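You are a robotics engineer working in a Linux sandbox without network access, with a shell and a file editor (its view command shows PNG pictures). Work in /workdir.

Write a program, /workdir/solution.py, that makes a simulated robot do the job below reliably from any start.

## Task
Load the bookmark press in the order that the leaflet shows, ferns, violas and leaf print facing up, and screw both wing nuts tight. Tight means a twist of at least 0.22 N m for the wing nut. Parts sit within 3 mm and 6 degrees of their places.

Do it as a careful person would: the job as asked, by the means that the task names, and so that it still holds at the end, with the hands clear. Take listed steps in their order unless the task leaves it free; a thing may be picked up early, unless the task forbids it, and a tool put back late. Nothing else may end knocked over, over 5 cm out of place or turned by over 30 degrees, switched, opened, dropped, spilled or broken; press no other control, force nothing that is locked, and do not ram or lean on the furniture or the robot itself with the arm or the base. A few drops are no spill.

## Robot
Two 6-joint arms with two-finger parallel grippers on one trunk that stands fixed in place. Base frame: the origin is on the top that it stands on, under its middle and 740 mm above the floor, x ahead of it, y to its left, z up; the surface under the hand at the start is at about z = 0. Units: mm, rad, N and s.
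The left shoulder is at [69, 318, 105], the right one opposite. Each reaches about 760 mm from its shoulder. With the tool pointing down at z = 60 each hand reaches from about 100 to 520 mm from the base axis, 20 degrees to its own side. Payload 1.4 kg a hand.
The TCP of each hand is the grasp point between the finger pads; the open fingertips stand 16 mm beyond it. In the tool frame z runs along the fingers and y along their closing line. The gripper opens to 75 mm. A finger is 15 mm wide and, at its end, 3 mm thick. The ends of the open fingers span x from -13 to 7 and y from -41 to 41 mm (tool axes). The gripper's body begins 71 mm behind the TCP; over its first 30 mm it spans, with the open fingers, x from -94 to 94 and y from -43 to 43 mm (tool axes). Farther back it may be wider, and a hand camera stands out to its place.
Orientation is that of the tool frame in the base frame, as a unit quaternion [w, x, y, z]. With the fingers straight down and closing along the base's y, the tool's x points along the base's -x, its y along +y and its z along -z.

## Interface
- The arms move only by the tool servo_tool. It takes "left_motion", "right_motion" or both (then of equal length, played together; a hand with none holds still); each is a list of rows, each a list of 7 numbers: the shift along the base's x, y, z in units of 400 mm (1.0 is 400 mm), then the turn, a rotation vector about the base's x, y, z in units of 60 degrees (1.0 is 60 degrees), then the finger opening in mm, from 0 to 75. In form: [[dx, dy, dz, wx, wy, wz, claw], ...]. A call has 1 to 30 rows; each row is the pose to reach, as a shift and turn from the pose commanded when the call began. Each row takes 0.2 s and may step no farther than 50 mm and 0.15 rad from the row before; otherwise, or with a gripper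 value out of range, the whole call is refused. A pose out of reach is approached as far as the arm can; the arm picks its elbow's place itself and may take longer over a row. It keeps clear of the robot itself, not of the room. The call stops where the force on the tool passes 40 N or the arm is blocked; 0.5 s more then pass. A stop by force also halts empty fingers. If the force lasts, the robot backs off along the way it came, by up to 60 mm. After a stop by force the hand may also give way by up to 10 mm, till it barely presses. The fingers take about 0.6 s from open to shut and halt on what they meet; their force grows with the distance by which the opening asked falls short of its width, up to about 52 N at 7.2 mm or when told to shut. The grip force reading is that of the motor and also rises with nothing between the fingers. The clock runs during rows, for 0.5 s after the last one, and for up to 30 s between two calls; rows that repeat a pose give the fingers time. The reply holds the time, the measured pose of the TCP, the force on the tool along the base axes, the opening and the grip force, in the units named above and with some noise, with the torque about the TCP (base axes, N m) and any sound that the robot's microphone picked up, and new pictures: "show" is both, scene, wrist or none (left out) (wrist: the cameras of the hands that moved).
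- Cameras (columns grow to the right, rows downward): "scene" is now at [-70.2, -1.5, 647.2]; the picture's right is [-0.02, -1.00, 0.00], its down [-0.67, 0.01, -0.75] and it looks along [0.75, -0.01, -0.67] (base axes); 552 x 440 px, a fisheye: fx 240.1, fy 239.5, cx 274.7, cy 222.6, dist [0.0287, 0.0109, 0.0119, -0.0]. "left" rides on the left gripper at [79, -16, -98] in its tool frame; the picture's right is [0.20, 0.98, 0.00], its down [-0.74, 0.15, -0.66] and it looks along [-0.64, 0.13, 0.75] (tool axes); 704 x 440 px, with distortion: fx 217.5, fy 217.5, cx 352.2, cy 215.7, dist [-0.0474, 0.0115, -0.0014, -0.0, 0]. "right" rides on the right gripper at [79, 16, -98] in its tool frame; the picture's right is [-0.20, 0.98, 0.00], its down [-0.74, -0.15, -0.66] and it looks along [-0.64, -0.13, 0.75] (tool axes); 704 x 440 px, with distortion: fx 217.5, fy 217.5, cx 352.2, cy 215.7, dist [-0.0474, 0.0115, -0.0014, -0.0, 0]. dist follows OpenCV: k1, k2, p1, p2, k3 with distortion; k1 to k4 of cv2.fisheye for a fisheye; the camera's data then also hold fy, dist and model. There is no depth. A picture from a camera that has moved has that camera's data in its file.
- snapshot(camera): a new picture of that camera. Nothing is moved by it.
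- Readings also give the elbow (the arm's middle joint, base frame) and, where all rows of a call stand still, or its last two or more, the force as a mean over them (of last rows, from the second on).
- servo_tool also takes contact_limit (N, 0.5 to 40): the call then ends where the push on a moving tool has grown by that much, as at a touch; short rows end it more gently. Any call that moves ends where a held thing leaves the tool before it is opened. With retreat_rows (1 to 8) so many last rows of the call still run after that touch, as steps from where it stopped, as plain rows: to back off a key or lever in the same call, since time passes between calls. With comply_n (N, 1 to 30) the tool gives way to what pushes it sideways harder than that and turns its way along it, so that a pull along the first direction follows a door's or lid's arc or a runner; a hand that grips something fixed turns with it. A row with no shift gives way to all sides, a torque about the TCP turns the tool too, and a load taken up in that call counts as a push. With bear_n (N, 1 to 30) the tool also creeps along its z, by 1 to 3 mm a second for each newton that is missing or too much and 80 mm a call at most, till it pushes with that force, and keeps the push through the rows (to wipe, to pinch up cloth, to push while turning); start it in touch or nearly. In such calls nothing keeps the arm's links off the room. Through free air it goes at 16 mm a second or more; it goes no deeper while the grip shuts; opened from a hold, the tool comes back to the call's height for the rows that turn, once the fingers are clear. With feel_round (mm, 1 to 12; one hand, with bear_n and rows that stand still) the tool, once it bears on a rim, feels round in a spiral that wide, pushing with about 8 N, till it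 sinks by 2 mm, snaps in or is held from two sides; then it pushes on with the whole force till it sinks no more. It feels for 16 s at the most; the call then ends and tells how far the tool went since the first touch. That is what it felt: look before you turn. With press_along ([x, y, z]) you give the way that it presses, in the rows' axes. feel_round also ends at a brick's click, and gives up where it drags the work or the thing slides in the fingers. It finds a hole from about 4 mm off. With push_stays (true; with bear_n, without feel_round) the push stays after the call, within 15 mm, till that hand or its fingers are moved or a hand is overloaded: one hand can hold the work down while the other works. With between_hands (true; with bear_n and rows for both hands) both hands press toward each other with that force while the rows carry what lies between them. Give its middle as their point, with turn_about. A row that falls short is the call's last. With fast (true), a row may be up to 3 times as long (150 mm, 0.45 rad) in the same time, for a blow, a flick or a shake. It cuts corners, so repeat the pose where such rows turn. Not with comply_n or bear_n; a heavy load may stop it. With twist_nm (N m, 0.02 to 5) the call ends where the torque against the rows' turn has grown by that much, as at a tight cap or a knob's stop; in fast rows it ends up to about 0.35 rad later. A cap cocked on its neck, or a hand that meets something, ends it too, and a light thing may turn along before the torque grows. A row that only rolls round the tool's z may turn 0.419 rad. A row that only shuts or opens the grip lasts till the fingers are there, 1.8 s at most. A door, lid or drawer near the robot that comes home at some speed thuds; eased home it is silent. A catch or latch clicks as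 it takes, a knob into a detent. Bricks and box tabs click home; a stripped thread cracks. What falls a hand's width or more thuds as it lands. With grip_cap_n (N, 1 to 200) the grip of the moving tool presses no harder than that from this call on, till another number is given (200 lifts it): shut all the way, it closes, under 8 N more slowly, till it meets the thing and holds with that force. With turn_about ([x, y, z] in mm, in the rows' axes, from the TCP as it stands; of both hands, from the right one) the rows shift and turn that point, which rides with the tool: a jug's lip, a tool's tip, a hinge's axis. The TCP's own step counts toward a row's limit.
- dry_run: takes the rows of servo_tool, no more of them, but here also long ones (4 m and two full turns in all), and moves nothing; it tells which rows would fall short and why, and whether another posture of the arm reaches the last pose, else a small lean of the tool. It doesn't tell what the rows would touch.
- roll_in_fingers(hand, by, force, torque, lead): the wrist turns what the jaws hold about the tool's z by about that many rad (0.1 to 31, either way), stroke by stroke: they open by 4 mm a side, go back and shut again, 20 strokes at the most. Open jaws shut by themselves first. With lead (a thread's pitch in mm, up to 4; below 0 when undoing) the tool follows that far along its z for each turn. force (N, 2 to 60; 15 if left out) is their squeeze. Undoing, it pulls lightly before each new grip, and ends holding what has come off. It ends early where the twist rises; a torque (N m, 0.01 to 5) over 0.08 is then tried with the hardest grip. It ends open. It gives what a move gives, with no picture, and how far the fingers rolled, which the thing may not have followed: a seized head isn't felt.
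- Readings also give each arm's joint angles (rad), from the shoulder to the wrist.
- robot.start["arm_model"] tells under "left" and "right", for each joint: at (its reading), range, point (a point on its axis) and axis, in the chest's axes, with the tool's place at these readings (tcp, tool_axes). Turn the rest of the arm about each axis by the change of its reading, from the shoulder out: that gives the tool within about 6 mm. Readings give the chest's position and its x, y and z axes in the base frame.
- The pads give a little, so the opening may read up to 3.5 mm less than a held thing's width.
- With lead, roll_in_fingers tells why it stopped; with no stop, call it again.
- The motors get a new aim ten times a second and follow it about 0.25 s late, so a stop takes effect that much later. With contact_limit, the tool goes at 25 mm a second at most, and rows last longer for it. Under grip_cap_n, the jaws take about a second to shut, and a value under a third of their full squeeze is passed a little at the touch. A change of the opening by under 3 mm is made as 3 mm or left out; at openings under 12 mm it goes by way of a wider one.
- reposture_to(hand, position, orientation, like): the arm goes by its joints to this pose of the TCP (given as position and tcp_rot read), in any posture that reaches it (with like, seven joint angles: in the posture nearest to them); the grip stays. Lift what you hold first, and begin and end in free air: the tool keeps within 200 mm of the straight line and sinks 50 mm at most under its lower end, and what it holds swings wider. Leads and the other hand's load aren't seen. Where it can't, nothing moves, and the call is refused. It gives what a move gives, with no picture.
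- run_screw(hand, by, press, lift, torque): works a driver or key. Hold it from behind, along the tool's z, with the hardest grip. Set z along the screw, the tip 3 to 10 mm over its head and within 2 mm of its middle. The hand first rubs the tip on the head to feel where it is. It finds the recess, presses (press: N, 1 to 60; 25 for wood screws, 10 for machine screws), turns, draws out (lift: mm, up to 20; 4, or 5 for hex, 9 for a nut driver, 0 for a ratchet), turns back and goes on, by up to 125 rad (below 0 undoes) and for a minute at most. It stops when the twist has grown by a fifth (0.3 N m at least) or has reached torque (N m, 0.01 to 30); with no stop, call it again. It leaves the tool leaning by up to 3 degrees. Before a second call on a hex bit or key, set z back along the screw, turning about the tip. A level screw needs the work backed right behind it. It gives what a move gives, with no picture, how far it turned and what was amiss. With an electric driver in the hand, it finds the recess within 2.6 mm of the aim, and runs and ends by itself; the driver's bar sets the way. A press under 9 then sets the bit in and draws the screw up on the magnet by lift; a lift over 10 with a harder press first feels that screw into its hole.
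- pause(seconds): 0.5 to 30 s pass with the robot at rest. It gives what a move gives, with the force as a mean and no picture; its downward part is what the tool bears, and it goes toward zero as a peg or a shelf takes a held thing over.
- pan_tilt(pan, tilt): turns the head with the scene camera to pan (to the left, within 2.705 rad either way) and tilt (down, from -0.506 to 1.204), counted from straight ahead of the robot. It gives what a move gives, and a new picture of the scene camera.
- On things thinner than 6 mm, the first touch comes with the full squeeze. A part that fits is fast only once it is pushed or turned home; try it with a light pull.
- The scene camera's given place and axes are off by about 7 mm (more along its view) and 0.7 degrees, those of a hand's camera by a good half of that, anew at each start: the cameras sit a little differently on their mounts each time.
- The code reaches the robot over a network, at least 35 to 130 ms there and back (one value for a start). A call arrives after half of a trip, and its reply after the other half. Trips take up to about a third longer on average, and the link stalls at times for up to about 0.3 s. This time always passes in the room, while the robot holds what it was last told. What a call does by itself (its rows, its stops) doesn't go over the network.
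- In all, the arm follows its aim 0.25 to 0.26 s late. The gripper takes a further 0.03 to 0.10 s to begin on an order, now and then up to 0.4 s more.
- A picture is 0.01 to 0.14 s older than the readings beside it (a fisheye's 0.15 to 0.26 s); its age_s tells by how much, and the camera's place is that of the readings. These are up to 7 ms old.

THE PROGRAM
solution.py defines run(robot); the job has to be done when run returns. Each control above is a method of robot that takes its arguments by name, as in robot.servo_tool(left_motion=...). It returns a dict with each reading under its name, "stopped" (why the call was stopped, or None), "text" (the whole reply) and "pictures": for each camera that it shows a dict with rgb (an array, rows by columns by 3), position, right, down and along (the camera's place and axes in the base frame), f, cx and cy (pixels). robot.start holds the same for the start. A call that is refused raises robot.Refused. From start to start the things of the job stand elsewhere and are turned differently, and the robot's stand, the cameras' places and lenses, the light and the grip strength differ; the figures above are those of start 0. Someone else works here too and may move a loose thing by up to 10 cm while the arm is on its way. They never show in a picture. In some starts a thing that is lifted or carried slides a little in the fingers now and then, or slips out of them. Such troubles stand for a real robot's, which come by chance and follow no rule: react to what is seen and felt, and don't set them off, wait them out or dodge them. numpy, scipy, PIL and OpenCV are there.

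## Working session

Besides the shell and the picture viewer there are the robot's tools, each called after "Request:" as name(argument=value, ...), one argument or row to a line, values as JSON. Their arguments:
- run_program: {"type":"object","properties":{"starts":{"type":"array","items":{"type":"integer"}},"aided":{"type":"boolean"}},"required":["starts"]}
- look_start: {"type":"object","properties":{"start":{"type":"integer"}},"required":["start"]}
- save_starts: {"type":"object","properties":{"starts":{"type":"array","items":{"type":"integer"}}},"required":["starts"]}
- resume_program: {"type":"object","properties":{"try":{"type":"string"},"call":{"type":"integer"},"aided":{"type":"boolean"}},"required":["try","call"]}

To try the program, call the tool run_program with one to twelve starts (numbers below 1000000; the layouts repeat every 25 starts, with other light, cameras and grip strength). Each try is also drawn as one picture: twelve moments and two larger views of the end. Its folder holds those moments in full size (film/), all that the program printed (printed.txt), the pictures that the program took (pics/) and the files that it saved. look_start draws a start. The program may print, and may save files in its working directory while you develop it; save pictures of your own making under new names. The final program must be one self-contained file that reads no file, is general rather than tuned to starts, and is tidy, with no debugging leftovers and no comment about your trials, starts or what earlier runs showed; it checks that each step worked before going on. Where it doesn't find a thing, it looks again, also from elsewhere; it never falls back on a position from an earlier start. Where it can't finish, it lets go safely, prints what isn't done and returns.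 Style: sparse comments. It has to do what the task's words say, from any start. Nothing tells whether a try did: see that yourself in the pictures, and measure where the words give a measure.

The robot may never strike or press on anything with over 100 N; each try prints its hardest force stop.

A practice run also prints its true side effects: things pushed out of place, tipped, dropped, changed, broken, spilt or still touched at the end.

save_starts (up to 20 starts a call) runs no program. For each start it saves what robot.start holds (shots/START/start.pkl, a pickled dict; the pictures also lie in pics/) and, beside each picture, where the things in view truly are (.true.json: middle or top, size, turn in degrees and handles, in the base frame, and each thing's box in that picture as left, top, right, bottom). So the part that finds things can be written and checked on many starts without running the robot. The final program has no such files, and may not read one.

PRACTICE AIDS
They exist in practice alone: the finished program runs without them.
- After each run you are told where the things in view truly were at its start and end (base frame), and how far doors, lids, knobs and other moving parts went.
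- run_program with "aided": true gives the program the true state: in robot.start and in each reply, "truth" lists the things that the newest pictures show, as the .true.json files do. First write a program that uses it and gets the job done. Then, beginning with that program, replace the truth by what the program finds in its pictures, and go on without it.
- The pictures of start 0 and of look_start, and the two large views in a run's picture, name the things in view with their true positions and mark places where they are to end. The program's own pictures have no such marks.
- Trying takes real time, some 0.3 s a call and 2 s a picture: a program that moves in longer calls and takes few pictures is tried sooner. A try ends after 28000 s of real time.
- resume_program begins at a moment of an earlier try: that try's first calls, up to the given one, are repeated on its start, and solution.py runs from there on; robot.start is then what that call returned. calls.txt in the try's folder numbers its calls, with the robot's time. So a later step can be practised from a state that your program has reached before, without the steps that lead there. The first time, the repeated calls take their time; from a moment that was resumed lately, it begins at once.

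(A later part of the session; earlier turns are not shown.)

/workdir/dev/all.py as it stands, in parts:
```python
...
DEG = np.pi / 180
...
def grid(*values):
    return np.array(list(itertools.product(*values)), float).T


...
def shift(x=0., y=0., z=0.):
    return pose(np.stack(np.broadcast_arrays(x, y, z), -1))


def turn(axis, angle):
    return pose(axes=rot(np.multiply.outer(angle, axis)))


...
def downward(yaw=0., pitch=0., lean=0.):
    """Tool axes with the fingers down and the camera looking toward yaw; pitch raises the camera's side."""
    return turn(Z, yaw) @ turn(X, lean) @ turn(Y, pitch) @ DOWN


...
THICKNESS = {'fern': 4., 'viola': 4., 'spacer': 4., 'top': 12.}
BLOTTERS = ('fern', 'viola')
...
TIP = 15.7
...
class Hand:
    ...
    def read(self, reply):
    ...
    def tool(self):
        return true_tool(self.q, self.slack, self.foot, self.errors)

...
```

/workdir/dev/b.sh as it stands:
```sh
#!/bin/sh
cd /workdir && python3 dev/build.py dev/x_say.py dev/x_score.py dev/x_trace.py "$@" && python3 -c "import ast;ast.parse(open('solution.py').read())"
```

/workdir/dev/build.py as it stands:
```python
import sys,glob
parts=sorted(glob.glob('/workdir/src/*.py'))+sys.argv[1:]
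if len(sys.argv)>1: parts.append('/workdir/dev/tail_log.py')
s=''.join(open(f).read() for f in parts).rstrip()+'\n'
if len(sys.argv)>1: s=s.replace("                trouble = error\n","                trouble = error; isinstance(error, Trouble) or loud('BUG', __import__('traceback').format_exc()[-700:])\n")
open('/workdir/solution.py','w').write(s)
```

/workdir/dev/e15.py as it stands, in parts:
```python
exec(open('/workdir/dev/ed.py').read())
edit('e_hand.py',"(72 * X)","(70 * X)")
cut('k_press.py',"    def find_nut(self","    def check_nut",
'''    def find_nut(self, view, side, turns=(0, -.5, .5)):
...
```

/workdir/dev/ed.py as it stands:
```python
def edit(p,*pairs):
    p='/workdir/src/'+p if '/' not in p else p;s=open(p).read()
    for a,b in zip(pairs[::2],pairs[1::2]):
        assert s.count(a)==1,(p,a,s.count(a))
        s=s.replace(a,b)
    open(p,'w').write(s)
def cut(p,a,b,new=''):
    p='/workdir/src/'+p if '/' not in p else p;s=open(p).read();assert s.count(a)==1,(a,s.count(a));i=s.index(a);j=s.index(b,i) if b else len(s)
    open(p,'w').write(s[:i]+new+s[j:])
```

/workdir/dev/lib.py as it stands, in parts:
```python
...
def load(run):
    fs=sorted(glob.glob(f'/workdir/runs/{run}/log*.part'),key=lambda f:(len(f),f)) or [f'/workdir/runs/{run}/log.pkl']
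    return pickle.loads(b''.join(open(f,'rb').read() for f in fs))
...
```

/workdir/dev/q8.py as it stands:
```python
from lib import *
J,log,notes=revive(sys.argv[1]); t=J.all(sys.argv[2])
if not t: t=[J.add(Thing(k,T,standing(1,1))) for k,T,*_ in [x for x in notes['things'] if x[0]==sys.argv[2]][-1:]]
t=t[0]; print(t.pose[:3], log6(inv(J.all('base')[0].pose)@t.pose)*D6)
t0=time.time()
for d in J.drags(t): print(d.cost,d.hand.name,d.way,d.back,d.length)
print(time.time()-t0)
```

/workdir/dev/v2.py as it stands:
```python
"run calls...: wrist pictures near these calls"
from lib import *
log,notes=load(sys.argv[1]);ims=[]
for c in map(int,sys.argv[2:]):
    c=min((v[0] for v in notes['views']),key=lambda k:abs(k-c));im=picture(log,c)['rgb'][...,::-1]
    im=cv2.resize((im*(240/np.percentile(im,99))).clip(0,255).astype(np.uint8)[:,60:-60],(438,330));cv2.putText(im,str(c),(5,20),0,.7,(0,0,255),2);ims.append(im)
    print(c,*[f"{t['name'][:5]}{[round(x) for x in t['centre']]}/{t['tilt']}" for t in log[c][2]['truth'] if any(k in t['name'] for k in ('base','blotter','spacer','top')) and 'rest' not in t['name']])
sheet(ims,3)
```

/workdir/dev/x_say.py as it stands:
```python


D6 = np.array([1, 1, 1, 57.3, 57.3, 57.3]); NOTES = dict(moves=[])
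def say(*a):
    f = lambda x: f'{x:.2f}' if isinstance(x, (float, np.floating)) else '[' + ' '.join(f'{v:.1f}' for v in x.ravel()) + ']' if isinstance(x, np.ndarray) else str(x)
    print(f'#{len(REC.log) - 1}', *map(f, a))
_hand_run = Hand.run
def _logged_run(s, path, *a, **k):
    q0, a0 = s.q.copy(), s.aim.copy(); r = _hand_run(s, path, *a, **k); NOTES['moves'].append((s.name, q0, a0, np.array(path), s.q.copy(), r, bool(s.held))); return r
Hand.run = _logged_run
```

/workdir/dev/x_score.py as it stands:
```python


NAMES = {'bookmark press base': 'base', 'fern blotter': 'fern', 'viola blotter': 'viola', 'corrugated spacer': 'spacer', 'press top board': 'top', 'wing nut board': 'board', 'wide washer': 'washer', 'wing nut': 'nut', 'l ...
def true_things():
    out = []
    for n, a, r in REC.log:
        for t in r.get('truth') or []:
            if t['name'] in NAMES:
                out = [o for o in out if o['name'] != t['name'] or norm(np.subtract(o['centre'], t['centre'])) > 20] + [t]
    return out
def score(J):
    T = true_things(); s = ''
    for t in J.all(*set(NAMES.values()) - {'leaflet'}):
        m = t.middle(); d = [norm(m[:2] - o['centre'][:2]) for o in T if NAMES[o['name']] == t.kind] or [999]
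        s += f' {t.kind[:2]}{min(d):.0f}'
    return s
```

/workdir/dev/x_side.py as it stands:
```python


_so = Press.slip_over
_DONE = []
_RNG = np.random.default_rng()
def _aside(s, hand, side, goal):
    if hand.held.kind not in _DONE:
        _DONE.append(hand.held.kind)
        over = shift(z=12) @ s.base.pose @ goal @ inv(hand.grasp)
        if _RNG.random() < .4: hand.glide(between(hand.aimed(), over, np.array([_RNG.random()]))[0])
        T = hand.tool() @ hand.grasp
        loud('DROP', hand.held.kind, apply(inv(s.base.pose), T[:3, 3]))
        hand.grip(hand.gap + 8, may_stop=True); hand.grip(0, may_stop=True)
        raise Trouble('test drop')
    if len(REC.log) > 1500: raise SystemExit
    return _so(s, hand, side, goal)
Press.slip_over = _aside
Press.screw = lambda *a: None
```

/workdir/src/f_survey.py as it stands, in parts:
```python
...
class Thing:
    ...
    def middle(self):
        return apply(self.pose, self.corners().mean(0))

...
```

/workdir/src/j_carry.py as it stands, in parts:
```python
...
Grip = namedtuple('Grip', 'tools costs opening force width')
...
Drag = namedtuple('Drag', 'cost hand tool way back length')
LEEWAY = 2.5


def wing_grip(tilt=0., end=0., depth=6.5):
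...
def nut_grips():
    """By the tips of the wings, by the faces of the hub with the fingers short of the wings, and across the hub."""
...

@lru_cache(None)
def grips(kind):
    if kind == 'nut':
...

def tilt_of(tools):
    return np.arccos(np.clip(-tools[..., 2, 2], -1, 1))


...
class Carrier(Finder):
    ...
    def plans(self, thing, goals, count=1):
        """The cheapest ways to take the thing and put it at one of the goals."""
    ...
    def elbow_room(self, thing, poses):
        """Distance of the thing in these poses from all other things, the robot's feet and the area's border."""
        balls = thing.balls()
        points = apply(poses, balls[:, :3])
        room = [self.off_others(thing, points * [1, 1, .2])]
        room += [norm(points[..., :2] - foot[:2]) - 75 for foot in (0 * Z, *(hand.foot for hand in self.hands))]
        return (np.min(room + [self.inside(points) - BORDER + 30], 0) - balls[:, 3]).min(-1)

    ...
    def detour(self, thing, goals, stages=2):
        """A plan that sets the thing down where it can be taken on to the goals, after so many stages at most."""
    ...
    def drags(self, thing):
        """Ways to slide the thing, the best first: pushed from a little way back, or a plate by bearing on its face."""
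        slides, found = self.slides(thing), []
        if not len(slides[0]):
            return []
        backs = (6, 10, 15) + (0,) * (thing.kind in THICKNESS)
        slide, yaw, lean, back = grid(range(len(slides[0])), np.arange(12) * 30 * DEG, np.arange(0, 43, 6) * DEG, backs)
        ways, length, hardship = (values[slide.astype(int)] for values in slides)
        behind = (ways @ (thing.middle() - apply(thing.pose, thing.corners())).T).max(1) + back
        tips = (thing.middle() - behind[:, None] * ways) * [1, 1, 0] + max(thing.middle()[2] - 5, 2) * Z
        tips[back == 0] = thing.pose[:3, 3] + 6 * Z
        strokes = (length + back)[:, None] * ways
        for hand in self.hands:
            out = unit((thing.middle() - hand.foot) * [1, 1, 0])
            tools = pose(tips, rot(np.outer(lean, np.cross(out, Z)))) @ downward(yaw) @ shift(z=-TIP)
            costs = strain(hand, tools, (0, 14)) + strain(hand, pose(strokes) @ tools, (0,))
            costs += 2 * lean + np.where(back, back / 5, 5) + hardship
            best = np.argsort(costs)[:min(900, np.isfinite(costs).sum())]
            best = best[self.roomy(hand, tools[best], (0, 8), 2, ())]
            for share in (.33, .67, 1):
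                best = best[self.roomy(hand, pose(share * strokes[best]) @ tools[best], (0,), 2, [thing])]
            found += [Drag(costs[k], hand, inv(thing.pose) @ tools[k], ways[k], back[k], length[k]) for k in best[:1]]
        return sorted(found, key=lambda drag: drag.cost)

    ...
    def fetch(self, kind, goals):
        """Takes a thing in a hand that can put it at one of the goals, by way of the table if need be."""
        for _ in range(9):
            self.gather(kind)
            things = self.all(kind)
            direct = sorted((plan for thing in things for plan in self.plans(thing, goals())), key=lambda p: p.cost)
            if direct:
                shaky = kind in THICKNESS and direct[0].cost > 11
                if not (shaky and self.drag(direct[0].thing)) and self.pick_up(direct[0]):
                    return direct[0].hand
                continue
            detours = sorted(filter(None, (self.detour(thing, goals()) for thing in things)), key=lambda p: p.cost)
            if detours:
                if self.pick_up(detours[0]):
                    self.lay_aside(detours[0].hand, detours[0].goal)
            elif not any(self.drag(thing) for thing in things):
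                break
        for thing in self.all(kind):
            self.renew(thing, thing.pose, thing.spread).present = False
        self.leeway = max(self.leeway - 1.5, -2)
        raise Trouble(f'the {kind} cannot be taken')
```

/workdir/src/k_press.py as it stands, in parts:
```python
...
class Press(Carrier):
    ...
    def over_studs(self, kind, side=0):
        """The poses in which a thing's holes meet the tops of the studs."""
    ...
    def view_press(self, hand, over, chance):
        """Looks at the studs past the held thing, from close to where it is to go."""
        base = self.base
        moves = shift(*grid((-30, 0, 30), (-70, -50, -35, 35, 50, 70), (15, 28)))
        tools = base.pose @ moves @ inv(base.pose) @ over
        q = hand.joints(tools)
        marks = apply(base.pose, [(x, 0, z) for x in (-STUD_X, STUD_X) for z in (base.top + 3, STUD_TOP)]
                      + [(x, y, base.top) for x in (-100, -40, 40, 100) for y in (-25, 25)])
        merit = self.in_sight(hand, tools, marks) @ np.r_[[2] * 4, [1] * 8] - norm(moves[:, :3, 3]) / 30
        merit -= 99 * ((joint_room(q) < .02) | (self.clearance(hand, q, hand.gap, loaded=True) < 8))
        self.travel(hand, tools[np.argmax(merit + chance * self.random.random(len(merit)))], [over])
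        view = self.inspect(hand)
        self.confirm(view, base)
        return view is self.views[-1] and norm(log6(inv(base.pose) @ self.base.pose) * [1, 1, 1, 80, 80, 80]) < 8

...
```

Request:
run_program(
  starts=[151,172,153,162,165],
  aided=true,
)

```text
start 151: the program ran to its end; ended at 537 s after 276 calls; force stops 0; side effects: none; picture: runs/059_start151/film.png
truly, at the start (base frame, mm): bookmark press base middle [277.0, 88.0, 29.0], turned -87.0 degrees; fern blotter middle [329.0, 334.0, 18.0], turned 7.0 degrees; corrugated spacer middle [353.0, -92.0, 18.0], turned -18.0 degrees; viola blotter middle [340.0, 255.0, 18.0], turned 7.0 degrees; corrugated spacer middle [319.0, 413.0, 18.0], turned 7.0 degrees; press top board middle [394.0, -236.0, 9.0], turned -134.0 degrees; wide washer middle [380.0, 101.0, 19.0], turned -89.0 degrees; wide washer middle [381.0, 57.0, 19.0], turned -89.0 degrees; wing nut middle [205.0, 136.0, 9.0], turned -60.0 degrees; wing nut middle [199.0, -1.0, 9.0], turned -70.0 degrees; blotter rest middle [329.0, 334.0, 8.0], turned -83.0 degrees; press board rest middle [341.0, -130.0, 8.0], turned -108.0 degrees; wing nut board middle [381.0, 79.0, 10.0], turned -89.0 degrees; leaflet middle [624.0, 72.0, 133.0], turned -94.0 degrees; yard pilea middle [677.0, -495.0, 98.0], turned -162.0 degrees
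truly, at the end (base frame, mm): bookmark press base middle [277.0, 88.0, 29.0], turned -87.0 degrees; fern blotter middle [277.0, 87.0, 20.0], turned -87.0 degrees; corrugated spacer middle [277.0, 88.0, 26.0], turned -87.0 degrees; viola blotter middle [331.0, 122.0, 10.0], turned -87.0 degrees; corrugated spacer middle [340.0, 119.0, 7.0], turned -90.0 degrees; press top board middle [394.0, -236.0, 9.0], turned -134.0 degrees; wide washer middle [360.0, 129.0, 14.0], turned -83.0 degrees; wide washer middle [299.0, 53.0, 23.0], turned -100.0 degrees; wing nut middle [205.0, 136.0, 9.0], turned -60.0 degrees; wing nut middle [199.0, -1.0, 9.0], turned -70.0 degrees; press board rest middle [341.0, -130.0, 8.0], turned -108.0 degrees; wing nut board middle [381.0, 80.0, 10.0], turned -90.0 degrees; blotter rest middle [329.0, 335.0, 8.0], turned -83.0 degrees; leaflet middle [624.0, 72.0, 133.0], turned -94.0 degrees
#61 search spacer
#95 DROP fern [1.8 -70.4 89.7]
#97 TROUBLE test drop _aside/thread_on/lay/attempt/run
#101 search fern
#119 drag fern True
#156 DROP spacer [0.6 -70.7 89.9]
#158 TROUBLE test drop _aside/thread_on/lay/attempt/run
#162 search spacer
#207 DROP viola [0.8 -65.4 86.9]
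#209 TROUBLE test drop _aside/thread_on/lay/attempt/run
#213 search viola
#231 drag viola True
#231 drag viola False
#247 drag viola True
#249 drag viola True
#249 drag viola False
#249 TROUBLE the viola cannot be taken fetch/thread_on/lay/attempt/run
#249 search viola
#253 drag viola False
#253 TROUBLE the viola cannot be taken fetch/thread_on/lay/attempt/run
#253 search viola
#257 drag viola False
#257 TROUBLE the viola cannot be taken fetch/thread_on/lay/attempt/run
#257 search viola
#261 drag viola False
#261 TROUBLE the viola cannot be taken fetch/thread_on/lay/attempt/run
#261 search viola
#265 drag viola False
#265 TROUBLE the viola cannot be taken fetch/thread_on/lay/attempt/run
#265 search viola
#269 drag viola False
#269 TROUBLE the viola cannot be taken fetch/thread_on/lay/attempt/run
#269 search viola
#274 drag viola False
#274 TROUBLE the viola cannot be taken fetch/thread_on/lay/attempt/run
Stopped because the viola cannot be taken. Not done: lay on the viola, lay on the spacer, lay on the top, put on a washer, put on a washer, screw a wing nut tight, screw a wing nut tight, put the press back.
cpu 114 MB 633

start 172: the program ran to its end; ended at 936 s after 458 calls; force stops 0; side effects: none; picture: runs/059_start172/film.png
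truly, at the start (base frame, mm): bookmark press base middle [170.0, -30.0, 29.0], turned 176.0 degrees; fern blotter middle [304.0, 294.0, 18.0], turned -20.0 degrees; corrugated spacer middle [304.0, -173.0, 18.0], turned 6.0 degrees; viola blotter middle [277.0, 218.0, 18.0], turned -20.0 degrees; corrugated spacer middle [332.0, 369.0, 18.0], turned -20.0 degrees; press top board middle [375.0, -294.0, 20.0], turned -58.0 degrees; wide washer middle [344.0, -29.0, 19.0], turned -95.0 degrees; wing nut middle [399.0, 88.0, 8.0], turned -1.0 degrees; wing nut middle [445.0, 7.0, 9.0], turned 131.0 degrees; blotter rest middle [304.0, 294.0, 8.0], turned -110.0 degrees; press board rest middle [309.0, -212.0, 8.0], turned -84.0 degrees; wing nut board middle [346.0, -7.0, 10.0], turned -95.0 degrees; leaflet middle [598.0, -34.0, 133.0], turned -91.0 degrees; yard pothos middle [687.0, 605.0, 87.0], turned -95.0 degrees; yard pilea middle [677.0, -595.0, 98.0], turned -162.0 degrees
truly, at the end (base frame, mm): bookmark press base middle [208.0, -46.0, 29.0], turned -141.0 degrees; fern blotter middle [207.0, -46.0, 20.0], turned -141.0 degrees; corrugated spacer middle [208.0, -45.0, 24.0], turned 39.0 degrees; viola blotter middle [250.0, -95.0, 7.0], turned -141.0 degrees; corrugated spacer middle [332.0, 369.0, 18.0], turned -20.0 degrees; press top board middle [375.0, -294.0, 20.0], turned -58.0 degrees; wide washer middle [348.0, 15.0, 19.0], turned -95.0 degrees; wide washer middle [344.0, -29.0, 19.0], turned -94.0 degrees; wing nut middle [399.0, 88.0, 8.0], turned -1.0 degrees; wing nut middle [445.0, 7.0, 9.0], turned 131.0 degrees; wing nut board middle [346.0, -7.0, 10.0], turned -95.0 degrees; blotter rest middle [304.0, 294.0, 8.0], turned -110.0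 degrees; leaflet middle [598.0, -34.0, 133.0], turned -91.0 degrees; press board rest middle [309.0, -212.0, 8.0], turned -84.0 degrees
#62 search spacer
#103 moved press [-39.9 13.6 0.0 0.2 0.0 42.8]
#116 DROP fern [-1.8 70.1 78.0]
#118 TROUBLE test drop _aside/thread_on/lay/attempt/run
#122 search fern
#168 DROP spacer [-29.2 70.4 89.2]
#170 TROUBLE test drop _aside/thread_on/lay/attempt/run
#174 search spacer
#217 DROP viola [-1.8 26.2 78.3]
#219 TROUBLE test drop _aside/thread_on/lay/attempt/run
#223 search viola
#255 TROUBLE a viola cannot be found search/gather/lay/attempt/run
#255 search viola
#285 TROUBLE a viola cannot be found search/gather/lay/attempt/run
#285 search viola
#316 TROUBLE a viola cannot be found search/gather/lay/attempt/run
#316 search viola
#350 TROUBLE a viola cannot be found search/gather/lay/attempt/run
#350 search viola
#384 TROUBLE a viola cannot be found search/gather/lay/attempt/run
#384 search viola
#418 TROUBLE a viola cannot be found search/gather/lay/attempt/run
#418 search viola
#456 TROUBLE a viola cannot be found search/gather/lay/attempt/run
Stopped because a viola cannot be found. Not done: lay on the viola, lay on the spacer, lay on the top, put on a washer, put on a washer, screw a wing nut tight, screw a wing nut tight, put the press back.
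cpu 219 MB 680

start 153: the program ran to its end; ended at 696 s after 471 calls; force stops 0; side effects: none; picture: runs/059_start153/film.png
truly, at the start (base frame, mm): bookmark press base middle [253.0, 282.0, 29.0], turned 176.0 degrees; fern blotter middle [435.0, 434.0, 18.0], turned -38.0 degrees; corrugated spacer middle [248.0, 83.0, 18.0], turned -56.0 degrees; viola blotter middle [386.0, 371.0, 18.0], turned -38.0 degrees; corrugated spacer middle [484.0, 497.0, 18.0], turned -38.0 degrees; press top board middle [209.0, 32.0, 22.0], turned -51.0 degrees; wide washer middle [450.0, 159.0, 19.0], turned -113.0 degrees; wide washer middle [433.0, 119.0, 19.0], turned -113.0 degrees; wing nut middle [123.0, -17.0, 9.0], turned 31.0 degrees; blotter rest middle [435.0, 434.0, 8.0], turned -128.0 degrees; wing nut board middle [442.0, 139.0, 10.0], turned -113.0 degrees; press board rest middle [215.0, 60.0, 8.0], turned -146.0 degrees; leaflet middle [616.0, 7.0, 133.0], turned -137.0 degrees; yard pilea middle [199.0, -475.0, 98.0], turned 153.0 degrees
truly, at the end (base frame, mm): bookmark press base middle [253.0, 280.0, 29.0], turned 167.0 degrees; fern blotter middle [253.0, 281.0, 20.0], turned -13.0 degrees; corrugated spacer middle [253.0, 281.0, 24.0], turned -13.0 degrees; viola blotter middle [253.0, 281.0, 28.0], turned -13.0 degrees; corrugated spacer middle [253.0, 281.0, 32.0], turned -13.0 degrees; press top board middle [253.0, 281.0, 40.0], turned -13.0 degrees; wide washer middle [333.0, 261.0, 47.0], turned -20.0 degrees; wide washer middle [173.0, 299.0, 47.0], turned -37.0 degrees; wing nut middle [514.0, 201.0, 9.0], turned 50.0 degrees; wing nut middle [123.0, -17.0, 9.0], turned 31.0 degrees; press board rest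 middle [215.0, 60.0, 8.0], turned -146.0 degrees; blotter rest middle [435.0, 435.0, 8.0], turned -128.0 degrees; wing nut board middle [442.0, 139.0, 10.0], turned -113.0 degrees; yard pilea middle [199.0, -475.0, 98.0], turned 153.0 degrees; leaflet middle [616.0, 7.0, 133.0], turned -137.0 degrees
#84 moved press [-56.1 -0.2 -0.1 -0.1 -0.3 -20.8]
#96 DROP fern [0.5 -70.8 76.5]
#98 TROUBLE test drop _aside/thread_on/lay/attempt/run
#102 search fern
#145 DROP spacer [-1.2 -68.8 76.5]
#147 TROUBLE test drop _aside/thread_on/lay/attempt/run
#151 search spacer
#194 DROP viola [28.3 48.1 76.7]
#196 TROUBLE test drop _aside/thread_on/lay/attempt/run
#200 search viola
#218 drag viola True
#310 DROP top [-31.0 -67.4 83.5]
#312 TROUBLE test drop _aside/thread_on/lay/attempt/run
#316 search top
#333 drag top True
#387 DROP washer [81.5 -32.9 75.0]
#389 TROUBLE test drop _aside/thread_on/lay/attempt/run
#393 search washer
#469 moved press [-1.0 0.4 -0.1 -0.0 -0.0 -9.0]
The press is loaded and both wing nuts are tight.
cpu 95 MB 644

start 162: the program ran to its end; ended at 1094 s after 643 calls; force stops 0; side effects: none; picture: runs/059_start162/film.png
truly, at the start (base frame, mm): bookmark press base middle [317.0, 257.0, 29.0], turned -138.0 degrees; fern blotter middle [486.0, 491.0, 18.0], turned -62.0 degrees; corrugated spacer middle [204.0, 130.0, 18.0], turned -39.0 degrees; viola blotter middle [415.0, 454.0, 18.0], turned -62.0 degrees; corrugated spacer middle [556.0, 529.0, 18.0], turned -62.0 degrees; press top board middle [176.0, -17.0, 15.0], turned -51.0 degrees; wide washer middle [381.0, 211.0, 19.0], turned -138.0 degrees; wide washer middle [348.0, 181.0, 19.0], turned -138.0 degrees; wing nut middle [476.0, 206.0, 9.0], turned -7.0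 degrees; wing nut middle [233.0, 326.0, 9.0], turned -157.0 degrees; wing nut board middle [365.0, 196.0, 10.0], turned -138.0 degrees; blotter rest middle [486.0, 491.0, 8.0], turned -152.0 degrees; leaflet middle [551.0, 33.0, 133.0], turned -140.0 degrees; press board rest middle [179.0, 99.0, 8.0], turned -129.0 degrees; yard pilea middle [164.0, -440.0, 98.0], turned 153.0 degrees
truly, at the end (base frame, mm): bookmark press base middle [318.0, 256.0, 29.0], turned -138.0 degrees; fern blotter middle [318.0, 255.0, 20.0], turned -138.0 degrees; corrugated spacer middle [318.0, 256.0, 24.0], turned 42.0 degrees; viola blotter middle [318.0, 256.0, 28.0], turned 42.0 degrees; corrugated spacer middle [318.0, 255.0, 32.0], turned -138.0 degrees; press top board middle [318.0, 257.0, 40.0], turned 42.0 degrees; wide washer middle [379.0, 311.0, 47.0], turned -146.0 degrees; wide washer middle [257.0, 203.0, 47.0], turned -56.0 degrees; wing nut middle [476.0, 206.0, 9.0], turned -7.0 degrees; wing nut middle [235.0, 328.0, 8.0], turned -153.0 degrees; press board rest middle [179.0, 99.0, 8.0], turned -129.0 degrees; wing nut board middle [364.0, 196.0, 10.0], turned -138.0 degrees; yard pilea middle [164.0, -440.0, 98.0], turned 153.0 degrees; leaflet middle [551.0, 33.0, 133.0], turned -140.0 degrees; blotter rest middle [486.0, 491.0, 8.0], turned -152.0 degrees
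#37 search spacer
#73 DROP fern [1.2 70.5 83.9]
#75 TROUBLE test drop _aside/thread_on/lay/attempt/run
#79 search fern
#122 DROP spacer [-1.9 69.2 76.6]
#124 TROUBLE test drop _aside/thread_on/lay/attempt/run
#128 search spacer
#185 DROP viola [-28.7 70.4 76.1]
#187 TROUBLE test drop _aside/thread_on/lay/attempt/run
#191 search viola
#232 drag spacer True
#271 DROP top [-12.4 31.3 81.8]
#273 TROUBLE test drop _aside/thread_on/lay/attempt/run
#277 search top
#295 drag top True
#309 drag top True
#323 drag top True
#337 drag top True
#351 drag top True
#351 TROUBLE the top cannot be taken fetch/thread_on/lay/attempt/run
#351 search top
#375 drag top True
#389 drag top True
#403 drag top True
#417 drag top True
#431 drag top True
#431 TROUBLE the top cannot be taken fetch/thread_on/lay/attempt/run
#431 search top
#447 drag top True
#461 drag top True
#473 drag top True
#512 DROP washer [80.6 -34.0 72.7]
#514 TROUBLE test drop _aside/thread_on/lay/attempt/run
#518 search washer
The press is loaded and both wing nuts are tight.
cpu 161 MB 701

start 165: the program ran to its end; ended at 256 s after 119 calls; force stops 0; side effects: none; picture: runs/059_start165/film.png
truly, at the start (base frame, mm): bookmark press base middle [279.0, 300.0, 29.0], turned -90.0 degrees; fern blotter middle [248.0, 595.0, 18.0], turned -29.0 degrees; corrugated spacer middle [342.0, 87.0, 18.0], turned -22.0 degrees; viola blotter middle [208.0, 526.0, 18.0], turned -29.0 degrees; corrugated spacer middle [287.0, 665.0, 18.0], turned -29.0 degrees; press top board middle [292.0, 10.0, 22.0], turned 149.0 degrees; wide washer middle [406.0, 331.0, 19.0], turned -105.0 degrees; wide washer middle [394.0, 289.0, 19.0], turned -105.0 degrees; wing nut middle [410.0, 202.0, 8.0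], turned 110.0 degrees; wing nut middle [223.0, 336.0, 9.0], turned 93.0 degrees; wing nut board middle [400.0, 310.0, 10.0], turned -105.0 degrees; leaflet middle [587.0, 369.0, 133.0], turned -84.0 degrees; press board rest middle [327.0, 50.0, 8.0], turned -112.0 degrees; yard pilea middle [677.0, -295.0, 98.0], turned -162.0 degrees; blotter rest middle [248.0, 595.0, 8.0], turned -119.0 degrees
truly, at the end (base frame, mm): bookmark press base middle [279.0, 300.0, 29.0], turned -90.0 degrees; fern blotter middle [329.0, 246.0, 2.0], turned -90.0 degrees; corrugated spacer middle [342.0, 87.0, 18.0], turned -22.0 degrees; viola blotter middle [208.0, 526.0, 18.0], turned -29.0 degrees; corrugated spacer middle [287.0, 665.0, 18.0], turned -29.0 degrees; press top board middle [292.0, 10.0, 22.0], turned 149.0 degrees; wide washer middle [407.0, 331.0, 19.0], turned -104.0 degrees; wide washer middle [396.0, 289.0, 19.0], turned -104.0 degrees; wing nut middle [410.0, 202.0, 8.0], turned 110.0 degrees; wing nut middle [223.0, 336.0, 9.0], turned 93.0 degrees; wing nut board middle [402.0, 310.0, 10.0], turned -104.0 degrees; leaflet middle [587.0, 369.0, 133.0], turned -84.0 degrees; press board rest middle [327.0, 50.0, 8.0], turned -112.0 degrees; blotter rest middle [248.0, 595.0, 8.0], turned -119.0 degrees; yard pilea middle [677.0, -295.0, 98.0], turned -162.0 degrees
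#55 DROP fern [13.9 -30.2 72.6]
#57 TROUBLE test drop _aside/thread_on/lay/attempt/run
#61 search fern
#79 drag fern True
#79 drag fern False
#93 drag fern True
#93 drag fern False
#93 TROUBLE the fern cannot be taken fetch/thread_on/lay/attempt/run
#93 search fern
#97 drag fern False
#97 TROUBLE the fern cannot be taken fetch/thread_on/lay/attempt/run
#97 search fern
#101 drag fern False
#101 TROUBLE the fern cannot be taken fetch/thread_on/lay/attempt/run
#101 search fern
#105 drag fern False
#105 TROUBLE the fern cannot be taken fetch/thread_on/lay/attempt/run
#105 search fern
#109 drag fern False
#109 TROUBLE the fern cannot be taken fetch/thread_on/lay/attempt/run
#109 search fern
#113 drag fern False
#113 TROUBLE the fern cannot be taken fetch/thread_on/lay/attempt/run
#113 search fern
#117 drag fern False
#117 TROUBLE the fern cannot be taken fetch/thread_on/lay/attempt/run
Stopped because the fern cannot be taken. Not done: lay on the fern, lay on the spacer, lay on the viola, lay on the spacer, lay on the top, put on a washer, put on a washer, screw a wing nut tight, screw a wing nut tight, put the press back.
cpu 65 MB 581
```

```bash
cd /workdir/dev && python3 - <<'EOF'
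from lib import *
import re
for run,key in (('059_start162','top'),('059_start165','fern'),('059_start151','viola'),('059_start151','fern'),('059_start153','viola'),('059_start153','top')):
    log,notes=load(run)
    for l in open(f'../runs/{run}/trace.txt'):
        if f'drag {key} True' in l:
            c=int(l.split()[0][1:])
            def tr(rng):
                for i in rng:
                    for t in log[i][2].get('truth') or []:
                        if key in t['name']: return t['centre'],t['yaw'],t['tilt']
            h=[h for h in('left','right') if h+'_motion' in log[c-1][1]]
            if not h: continue
            h=h[0]
            print(run[-3:],c,tr(range(c-1,0,-1)),'->',tr(range(c,len(log))),[(log[i][2][h+'_position'],round(log[i][2][h+'_ft_force'][2],1)) for i in (c-5,c-4,c-3)])
EOF
python3 v2.py 059_start172 224 228 230 && cp ../a.png /tmp/a1.png && python3 v2.py 059_start165 94 96 98 && cp ../a.png /tmp/a2.png && python3 v2.py 059_start162 283 297 463 && cp ../a.png /tmp/a3.png && python3 v2.py 059_start151 107 219 253 && python3 -c "
import cv2,numpy as np
cv2.imwrite('../a.png',np.vstack([cv2.imread(f) for f in ('/tmp/a1.png','/tmp/a2.png','/tmp/a3.png','../a.png')]))"
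```

```text
162 295 ([272.0, 286.0, 6.0], 42.0, 0) -> ([272.0, 286.0, 6.0], 42.0, 0) [([272.1, 285.6, 43.8], 0.2), ([271.9, 285.5, 42.2], 0.4), ([272.1, 285.8, 36.6], 5.2)]
162 309 ([272.0, 286.0, 6.0], 42.0, 0) -> ([272.0, 286.0, 6.0], 42.0, 0) [([271.6, 286.5, 35.5], 0.4), ([270.9, 287.0, 33.5], -0.2), ([271.8, 286.7, 28.1], 6.3)]
162 323 ([272.0, 287.0, 6.0], 42.0, 0) -> ([272.0, 287.0, 6.0], 42.0, 0) [([271.4, 286.7, 36.0], 0.2), ([271.0, 286.6, 34.1], 0.5), ([271.4, 286.3, 27.9], 5.8)]
162 337 ([272.0, 287.0, 6.0], 42.0, 0) -> ([272.0, 287.0, 6.0], 42.0, 0) [([272.0, 286.3, 36.9], 0.8), ([271.3, 286.4, 34.8], -0.2), ([271.2, 286.3, 28.2], 5.1)]
162 351 ([290.0, 305.0, 6.0], 42.0, 0) -> ([290.0, 305.0, 6.0], 42.0, 0) [([271.0, 286.8, 36.3], -0.1), ([271.8, 286.8, 34.3], 0.2), ([272.7, 288.0, 28.0], 5.4)]
162 375 ([290.0, 305.0, 6.0], 42.0, 0) -> ([290.0, 305.0, 6.0], 42.0, 0) [([290.0, 303.9, 35.9], 1.1), ([289.4, 304.3, 33.5], 0.9), ([289.0, 304.1, 28.0], 3.7)]
162 389 ([290.0, 305.0, 6.0], 42.0, 0) -> ([290.0, 305.0, 6.0], 42.0, 0) [([289.2, 305.1, 36.0], 0.4), ([289.4, 306.1, 33.4], 0.3), ([289.8, 305.4, 28.0], 5.0)]
162 403 ([290.0, 306.0, 6.0], 42.0, 0) -> ([290.0, 306.0, 6.0], 42.0, 0) [([289.5, 304.4, 35.6], 0.1), ([289.5, 304.3, 33.3], 0.5), ([289.7, 303.6, 27.6], 6.7)]
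162 417 ([290.0, 306.0, 6.0], 42.0, 0) -> ([290.0, 306.0, 6.0], 42.0, 0) [([288.8, 303.7, 36.4], -0.9), ([289.7, 304.0, 34.4], 0.2), ([289.8, 304.2, 27.7], 5.1)]
162 431 ([290.0, 306.0, 6.0], 42.0, 0) -> ([290.0, 306.0, 6.0], 42.0, 0) [([287.7, 304.4, 35.7], 0.3), ([288.5, 304.2, 33.0], 0.7), ([288.6, 303.9, 27.7], 5.6)]
162 447 ([290.0, 306.0, 6.0], 42.0, 0) -> ([290.0, 306.0, 6.0], 42.0, 0) [([288.0, 303.6, 34.8], 0.6), ([288.5, 304.2, 33.4], 0.6), ([289.0, 304.1, 27.0], 6.9)]
162 461 ([320.0, 336.0, 6.0], 41.0, 0) -> ([320.0, 336.0, 6.0], 41.0, 0) [([207.5, 235.2, 22.9], 0.7), ([208.1, 234.6, 21.1], 3.4), ([207.8, 234.4, 20.4], 4.0)]
162 473 ([320.0, 337.0, 6.0], 41.0, 0) -> ([320.0, 337.0, 6.0], 41.0, 0) [([320.3, 334.5, 34.7], 0.8), ([320.5, 334.5, 33.0], 0.7), ([321.4, 334.6, 26.8], 6.3)]
165 79 ([327.0, 263.0, 11.0], -90.0, 22) -> ([327.0, 263.0, 11.0], -90.0, 22) [([309.3, 418.8, 29.2], 0.9), ([310.8, 418.4, 25.7], 0.5), ([309.9, 419.2, 24.2], -0.2)]
165 93 ([329.0, 246.0, 2.0], -90.0, 0) -> ([329.0, 246.0, 2.0], -90.0, 0) [([325.7, 373.7, 27.7], 0.2), ([325.0, 373.4, 24.9], 0.2), ([325.5, 373.7, 22.2], 0.8)]
151 231 ([334.0, 58.0, 10.0], -87.0, 16) -> ([334.0, 58.0, 10.0], -87.0, 16) [([325.2, 92.7, 36.3], 0.2), ([324.9, 93.5, 34.6], 0.2), ([325.7, 93.3, 28.8], 4.3)]
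151 247 ([331.0, 122.0, 10.0], -87.0, 15) -> ([331.0, 122.0, 10.0], -87.0, 15) [([330.9, 58.5, 38.3], 0.9), ([330.5, 58.3, 36.0], 0.2), ([330.4, 57.8, 31.0], 5.9)]
151 249 ([331.0, 122.0, 10.0], -87.0, 15) -> ([331.0, 122.0, 10.0], -87.0, 15) [([330.4, 57.8, 31.0], 5.9), ([327.5, 124.5, 29.4], 4.5), ([325.0, 131.1, 69.4], -1.0)]
151 119 ([341.0, 112.0, 7.0], -89.0, 12) -> ([341.0, 112.0, 7.0], -89.0, 12) [([349.0, -23.3, 23.3], 1.6), ([347.4, -24.4, 20.4], 0.1), ([348.4, -23.6, 18.9], -0.4)]
153 218 ([251.0, 218.0, 2.0], -27.0, 0) -> ([251.0, 218.0, 2.0], -27.0, 0) [([260.2, 244.1, 28.2], 0.1), ([258.9, 244.6, 25.0], 0.6), ([258.9, 244.6, 20.1], 6.7)]
153 333 ([295.0, 359.0, 6.0], -34.0, 0) -> ([295.0, 359.0, 6.0], -34.0, 0) [([454.0, 261.3, 31.5], 0.2), ([453.2, 261.5, 27.7], -0.6), ([453.5, 260.7, 25.3], 0.4)]
226 bookm[208, -46, 29]/0 fern [207, -46, 20]/0 corru[208, -45, 24]/0 viola[250, -95, 7]/177 corru[332, 369, 18]/0 press[375, -294, 20]/8
228 bookm[208, -46, 29]/0 fern [207, -46, 20]/0 corru[208, -45, 24]/0 viola[250, -95, 7]/177 corru[332, 369, 18]/0 press[375, -294, 20]/8
228 bookm[208, -46, 29]/0 fern [207, -46, 20]/0 corru[208, -45, 24]/0 viola[250, -95, 7]/177 corru[332, 369, 18]/0 press[375, -294, 20]/8
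95 bookm[279, 300, 29]/0 fern [329, 246, 2]/0 corru[342, 87, 18]/0 viola[208, 526, 18]/0 corru[287, 665, 18]/0 press[292, 10, 22]/0
95 bookm[279, 300, 29]/0 fern [329, 246, 2]/0 corru[342, 87, 18]/0 viola[208, 526, 18]/0 corru[287, 665, 18]/0 press[292, 10, 22]/0
97 bookm[279, 300, 29]/0 fern [329, 246, 2]/0 corru[342, 87, 18]/0 viola[208, 526, 18]/0 corru[287, 665, 18]/0 press[292, 10, 22]/0
283 bookm[317, 257, 29]/0 fern [317, 255, 20]/0 corru[318, 256, 24]/0 viola[318, 256, 28]/0 corru[318, 256, 32]/0 press[274, 284, 15]/22
297 bookm[317, 257, 29]/0 fern [317, 255, 20]/0 corru[318, 256, 24]/0 viola[318, 256, 28]/0 corru[318, 256, 32]/0 press[272, 286, 6]/0
463 bookm[317, 257, 29]/0 fern [317, 255, 20]/0 corru[318, 256, 24]/0 viola[318, 256, 28]/0 corru[318, 256, 32]/0 press[320, 336, 6]/0
107 bookm[277, 88, 29]/0 fern [344, 93, 7]/13 corru[353, -92, 18]/0 viola[340, 255, 18]/0 corru[319, 413, 18]/0 press[394, -236, 9]/7
219 bookm[277, 88, 29]/0 fern [277, 87, 20]/0 corru[277, 88, 26]/3 viola[331, 93, 11]/14 corru[339, 92, 7]/10 press[394, -236, 9]/7
253 bookm[277, 88, 29]/0 fern [277, 87, 20]/0 corru[277, 88, 26]/3 viola[331, 122, 10]/15 corru[340, 119, 7]/12 press[394, -236, 9]/7
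```

View /workdir/a.png

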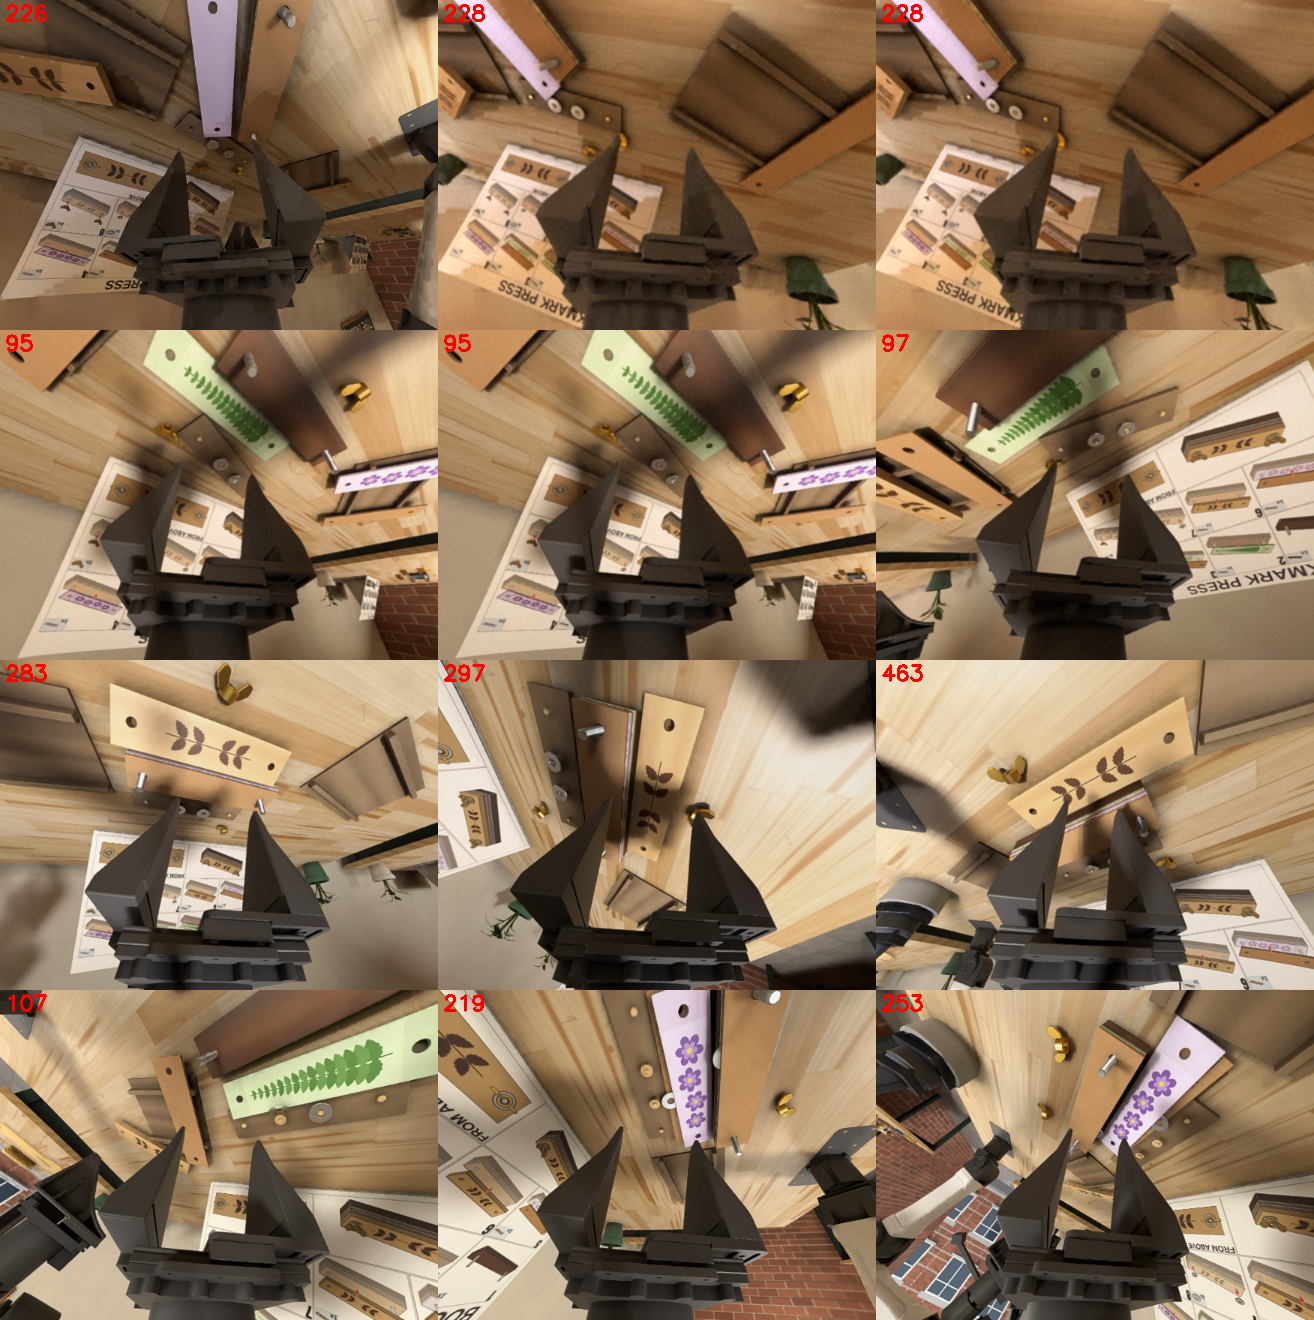

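```bash
cd /workdir && cat > /tmp/e.py <<'EOF'
exec(open('dev/ed.py').read())
cut('j_carry.py', '@lru_cache(None)\ndef grips(kind)', 'def tilt_of', '''def plate_grip(kind, offsets, cost=0.):
    """Across the plate, so far from its middle."""
    end, offset, pitch, lean, less = grid((0, np.pi), offsets, np.arange(-24, 25, 6) * DEG,
                                          np.arange(-12, 13, 3) * DEG, (0, 2, 3.5, 4.7))
    thin = THICKNESS[kind] < 5
    depth = np.where(lean, 5.3, 6.5 if thin else 8) + 25 * abs(np.sin(lean)) - less
    tools = turn(Z, end) @ shift(-offset, 0, -depth) @ downward(0, pitch, lean) @ shift(z=-TIP)
    costs = abs(pitch) / (12 * DEG) + abs(lean) / (3 * DEG) + abs(offset - 20) / (30 if thin else 15) + 1.5 * less
    return Grip(tools, costs + cost, 63, 10 if thin else 25, 49.6)


@lru_cache(None)
def grips(kind):
    if kind == 'nut':
        return nut_grips()
    if kind == 'washer':
        yaw, pitch, depth = grid(np.arange(24) * 15 * DEG, np.arange(-32, 33, 8) * DEG, (5, 3.5, 2.6))
        tools = turn(Z, yaw) @ shift(z=-depth) @ downward(0, pitch) @ shift(z=-TIP)
        return [Grip(tools, abs(pitch) / (8 * DEG) + 5 - depth, 36, 12, 22.8)]
    if kind == 'base':
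        end, offset, pitch = grid((0, np.pi), (0, 12), np.arange(-16, 17, 4) * DEG)
        tools = turn(Z, end) @ shift(-offset, 0, 7) @ downward(0, pitch) @ shift(z=-TIP)
        return [Grip(tools, abs(pitch) / (6 * DEG) + offset / 12, 63, 35, 49.6)]
    return [plate_grip(kind, (-20, 0, 14, 28, 48, 72)), plate_grip(kind, (-88, -72, -50), MAKESHIFT)]


''')
edit('j_carry.py', "LEEWAY = 2.5\n", "LEEWAY = 2.5\nMAKESHIFT = 30.  # cost of a grip that only serves to move a plate to a better place\n",
"        backs = (6, 10, 15) + (0,) * (thing.kind in THICKNESS)\n", "        backs = (6, 10, 15) + (0,) * (thing.kind in (*BLOTTERS, 'spacer'))\n",
"or a plate by bearing on its face", "or a card by bearing on its face",
"            if direct:\n", "            if direct and (direct[0].cost < MAKESHIFT or kind not in THICKNESS):\n")
edit('k_press.py', '''        merit -= 99 * (''', '''        merit += np.clip(self.elbow_room(hand.held, tools @ hand.grasp), -10, 10) / 10
        merit -= 99 * (''')
EOF
python3 /tmp/e.py && cd dev && cat >> q8.py <<'EOF'
t0=time.time()
g=J.over_studs(t.kind); print([round(p.cost) for p in J.plans(t,g)],time.time()-t0); p=J.detour(t,g); print(p and (p.cost,p.hand.name,p.tool[:3,3],p.goal[:3,3]),time.time()-t0)
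EOF
python3 q8.py 059_start165 fern; python3 q8.py 059_start151 viola;  python3 q8.py 058_start172 fern
```

```text
[[ -0.01  -1.     0.   345.88]
 [  1.    -0.01  -0.   255.49]
 [  0.     0.     1.     4.06]] [-54.57 -49.73   4.44   0.18   0.11  -0.05]
0.03638148307800293
[41] 0.6063065528869629
(np.float64(43.13367196404947), 'left', array([-72. ,   0. ,  12.7]), array([ 303.02, -116.66,    4.3 ])) 3.460961103439331
[[ -0.06  -0.96  -0.27 342.41]
 [  1.    -0.06  -0.   122.81]
 [ -0.01  -0.27   0.96  11.95]] [ 30.97 -54.52  11.39 -15.63   0.48   0.3 ]
0.03444647789001465
[] 0.7831058502197266
None 2.518760919570923
[[  0.78  -0.62  -0.05 257.77]
 [  0.62   0.78   0.   -87.24]
 [  0.04  -0.03   1.     8.58]] [  -1.52   54.66    8.22   -3.23    2.26 -179.82]
14.665035305462975 right [ 0.63 -0.78  0.  ] 0.0 18.0
16.208803249802305 left [ 0.63 -0.78  0.  ] 0.0 18.0
0.7453269958496094
[] 1.0684220790863037
None 3.247007131576538
```

```bash
cd /workdir && dev/b.sh dev/x_side.py
```

```text
(no output)
```

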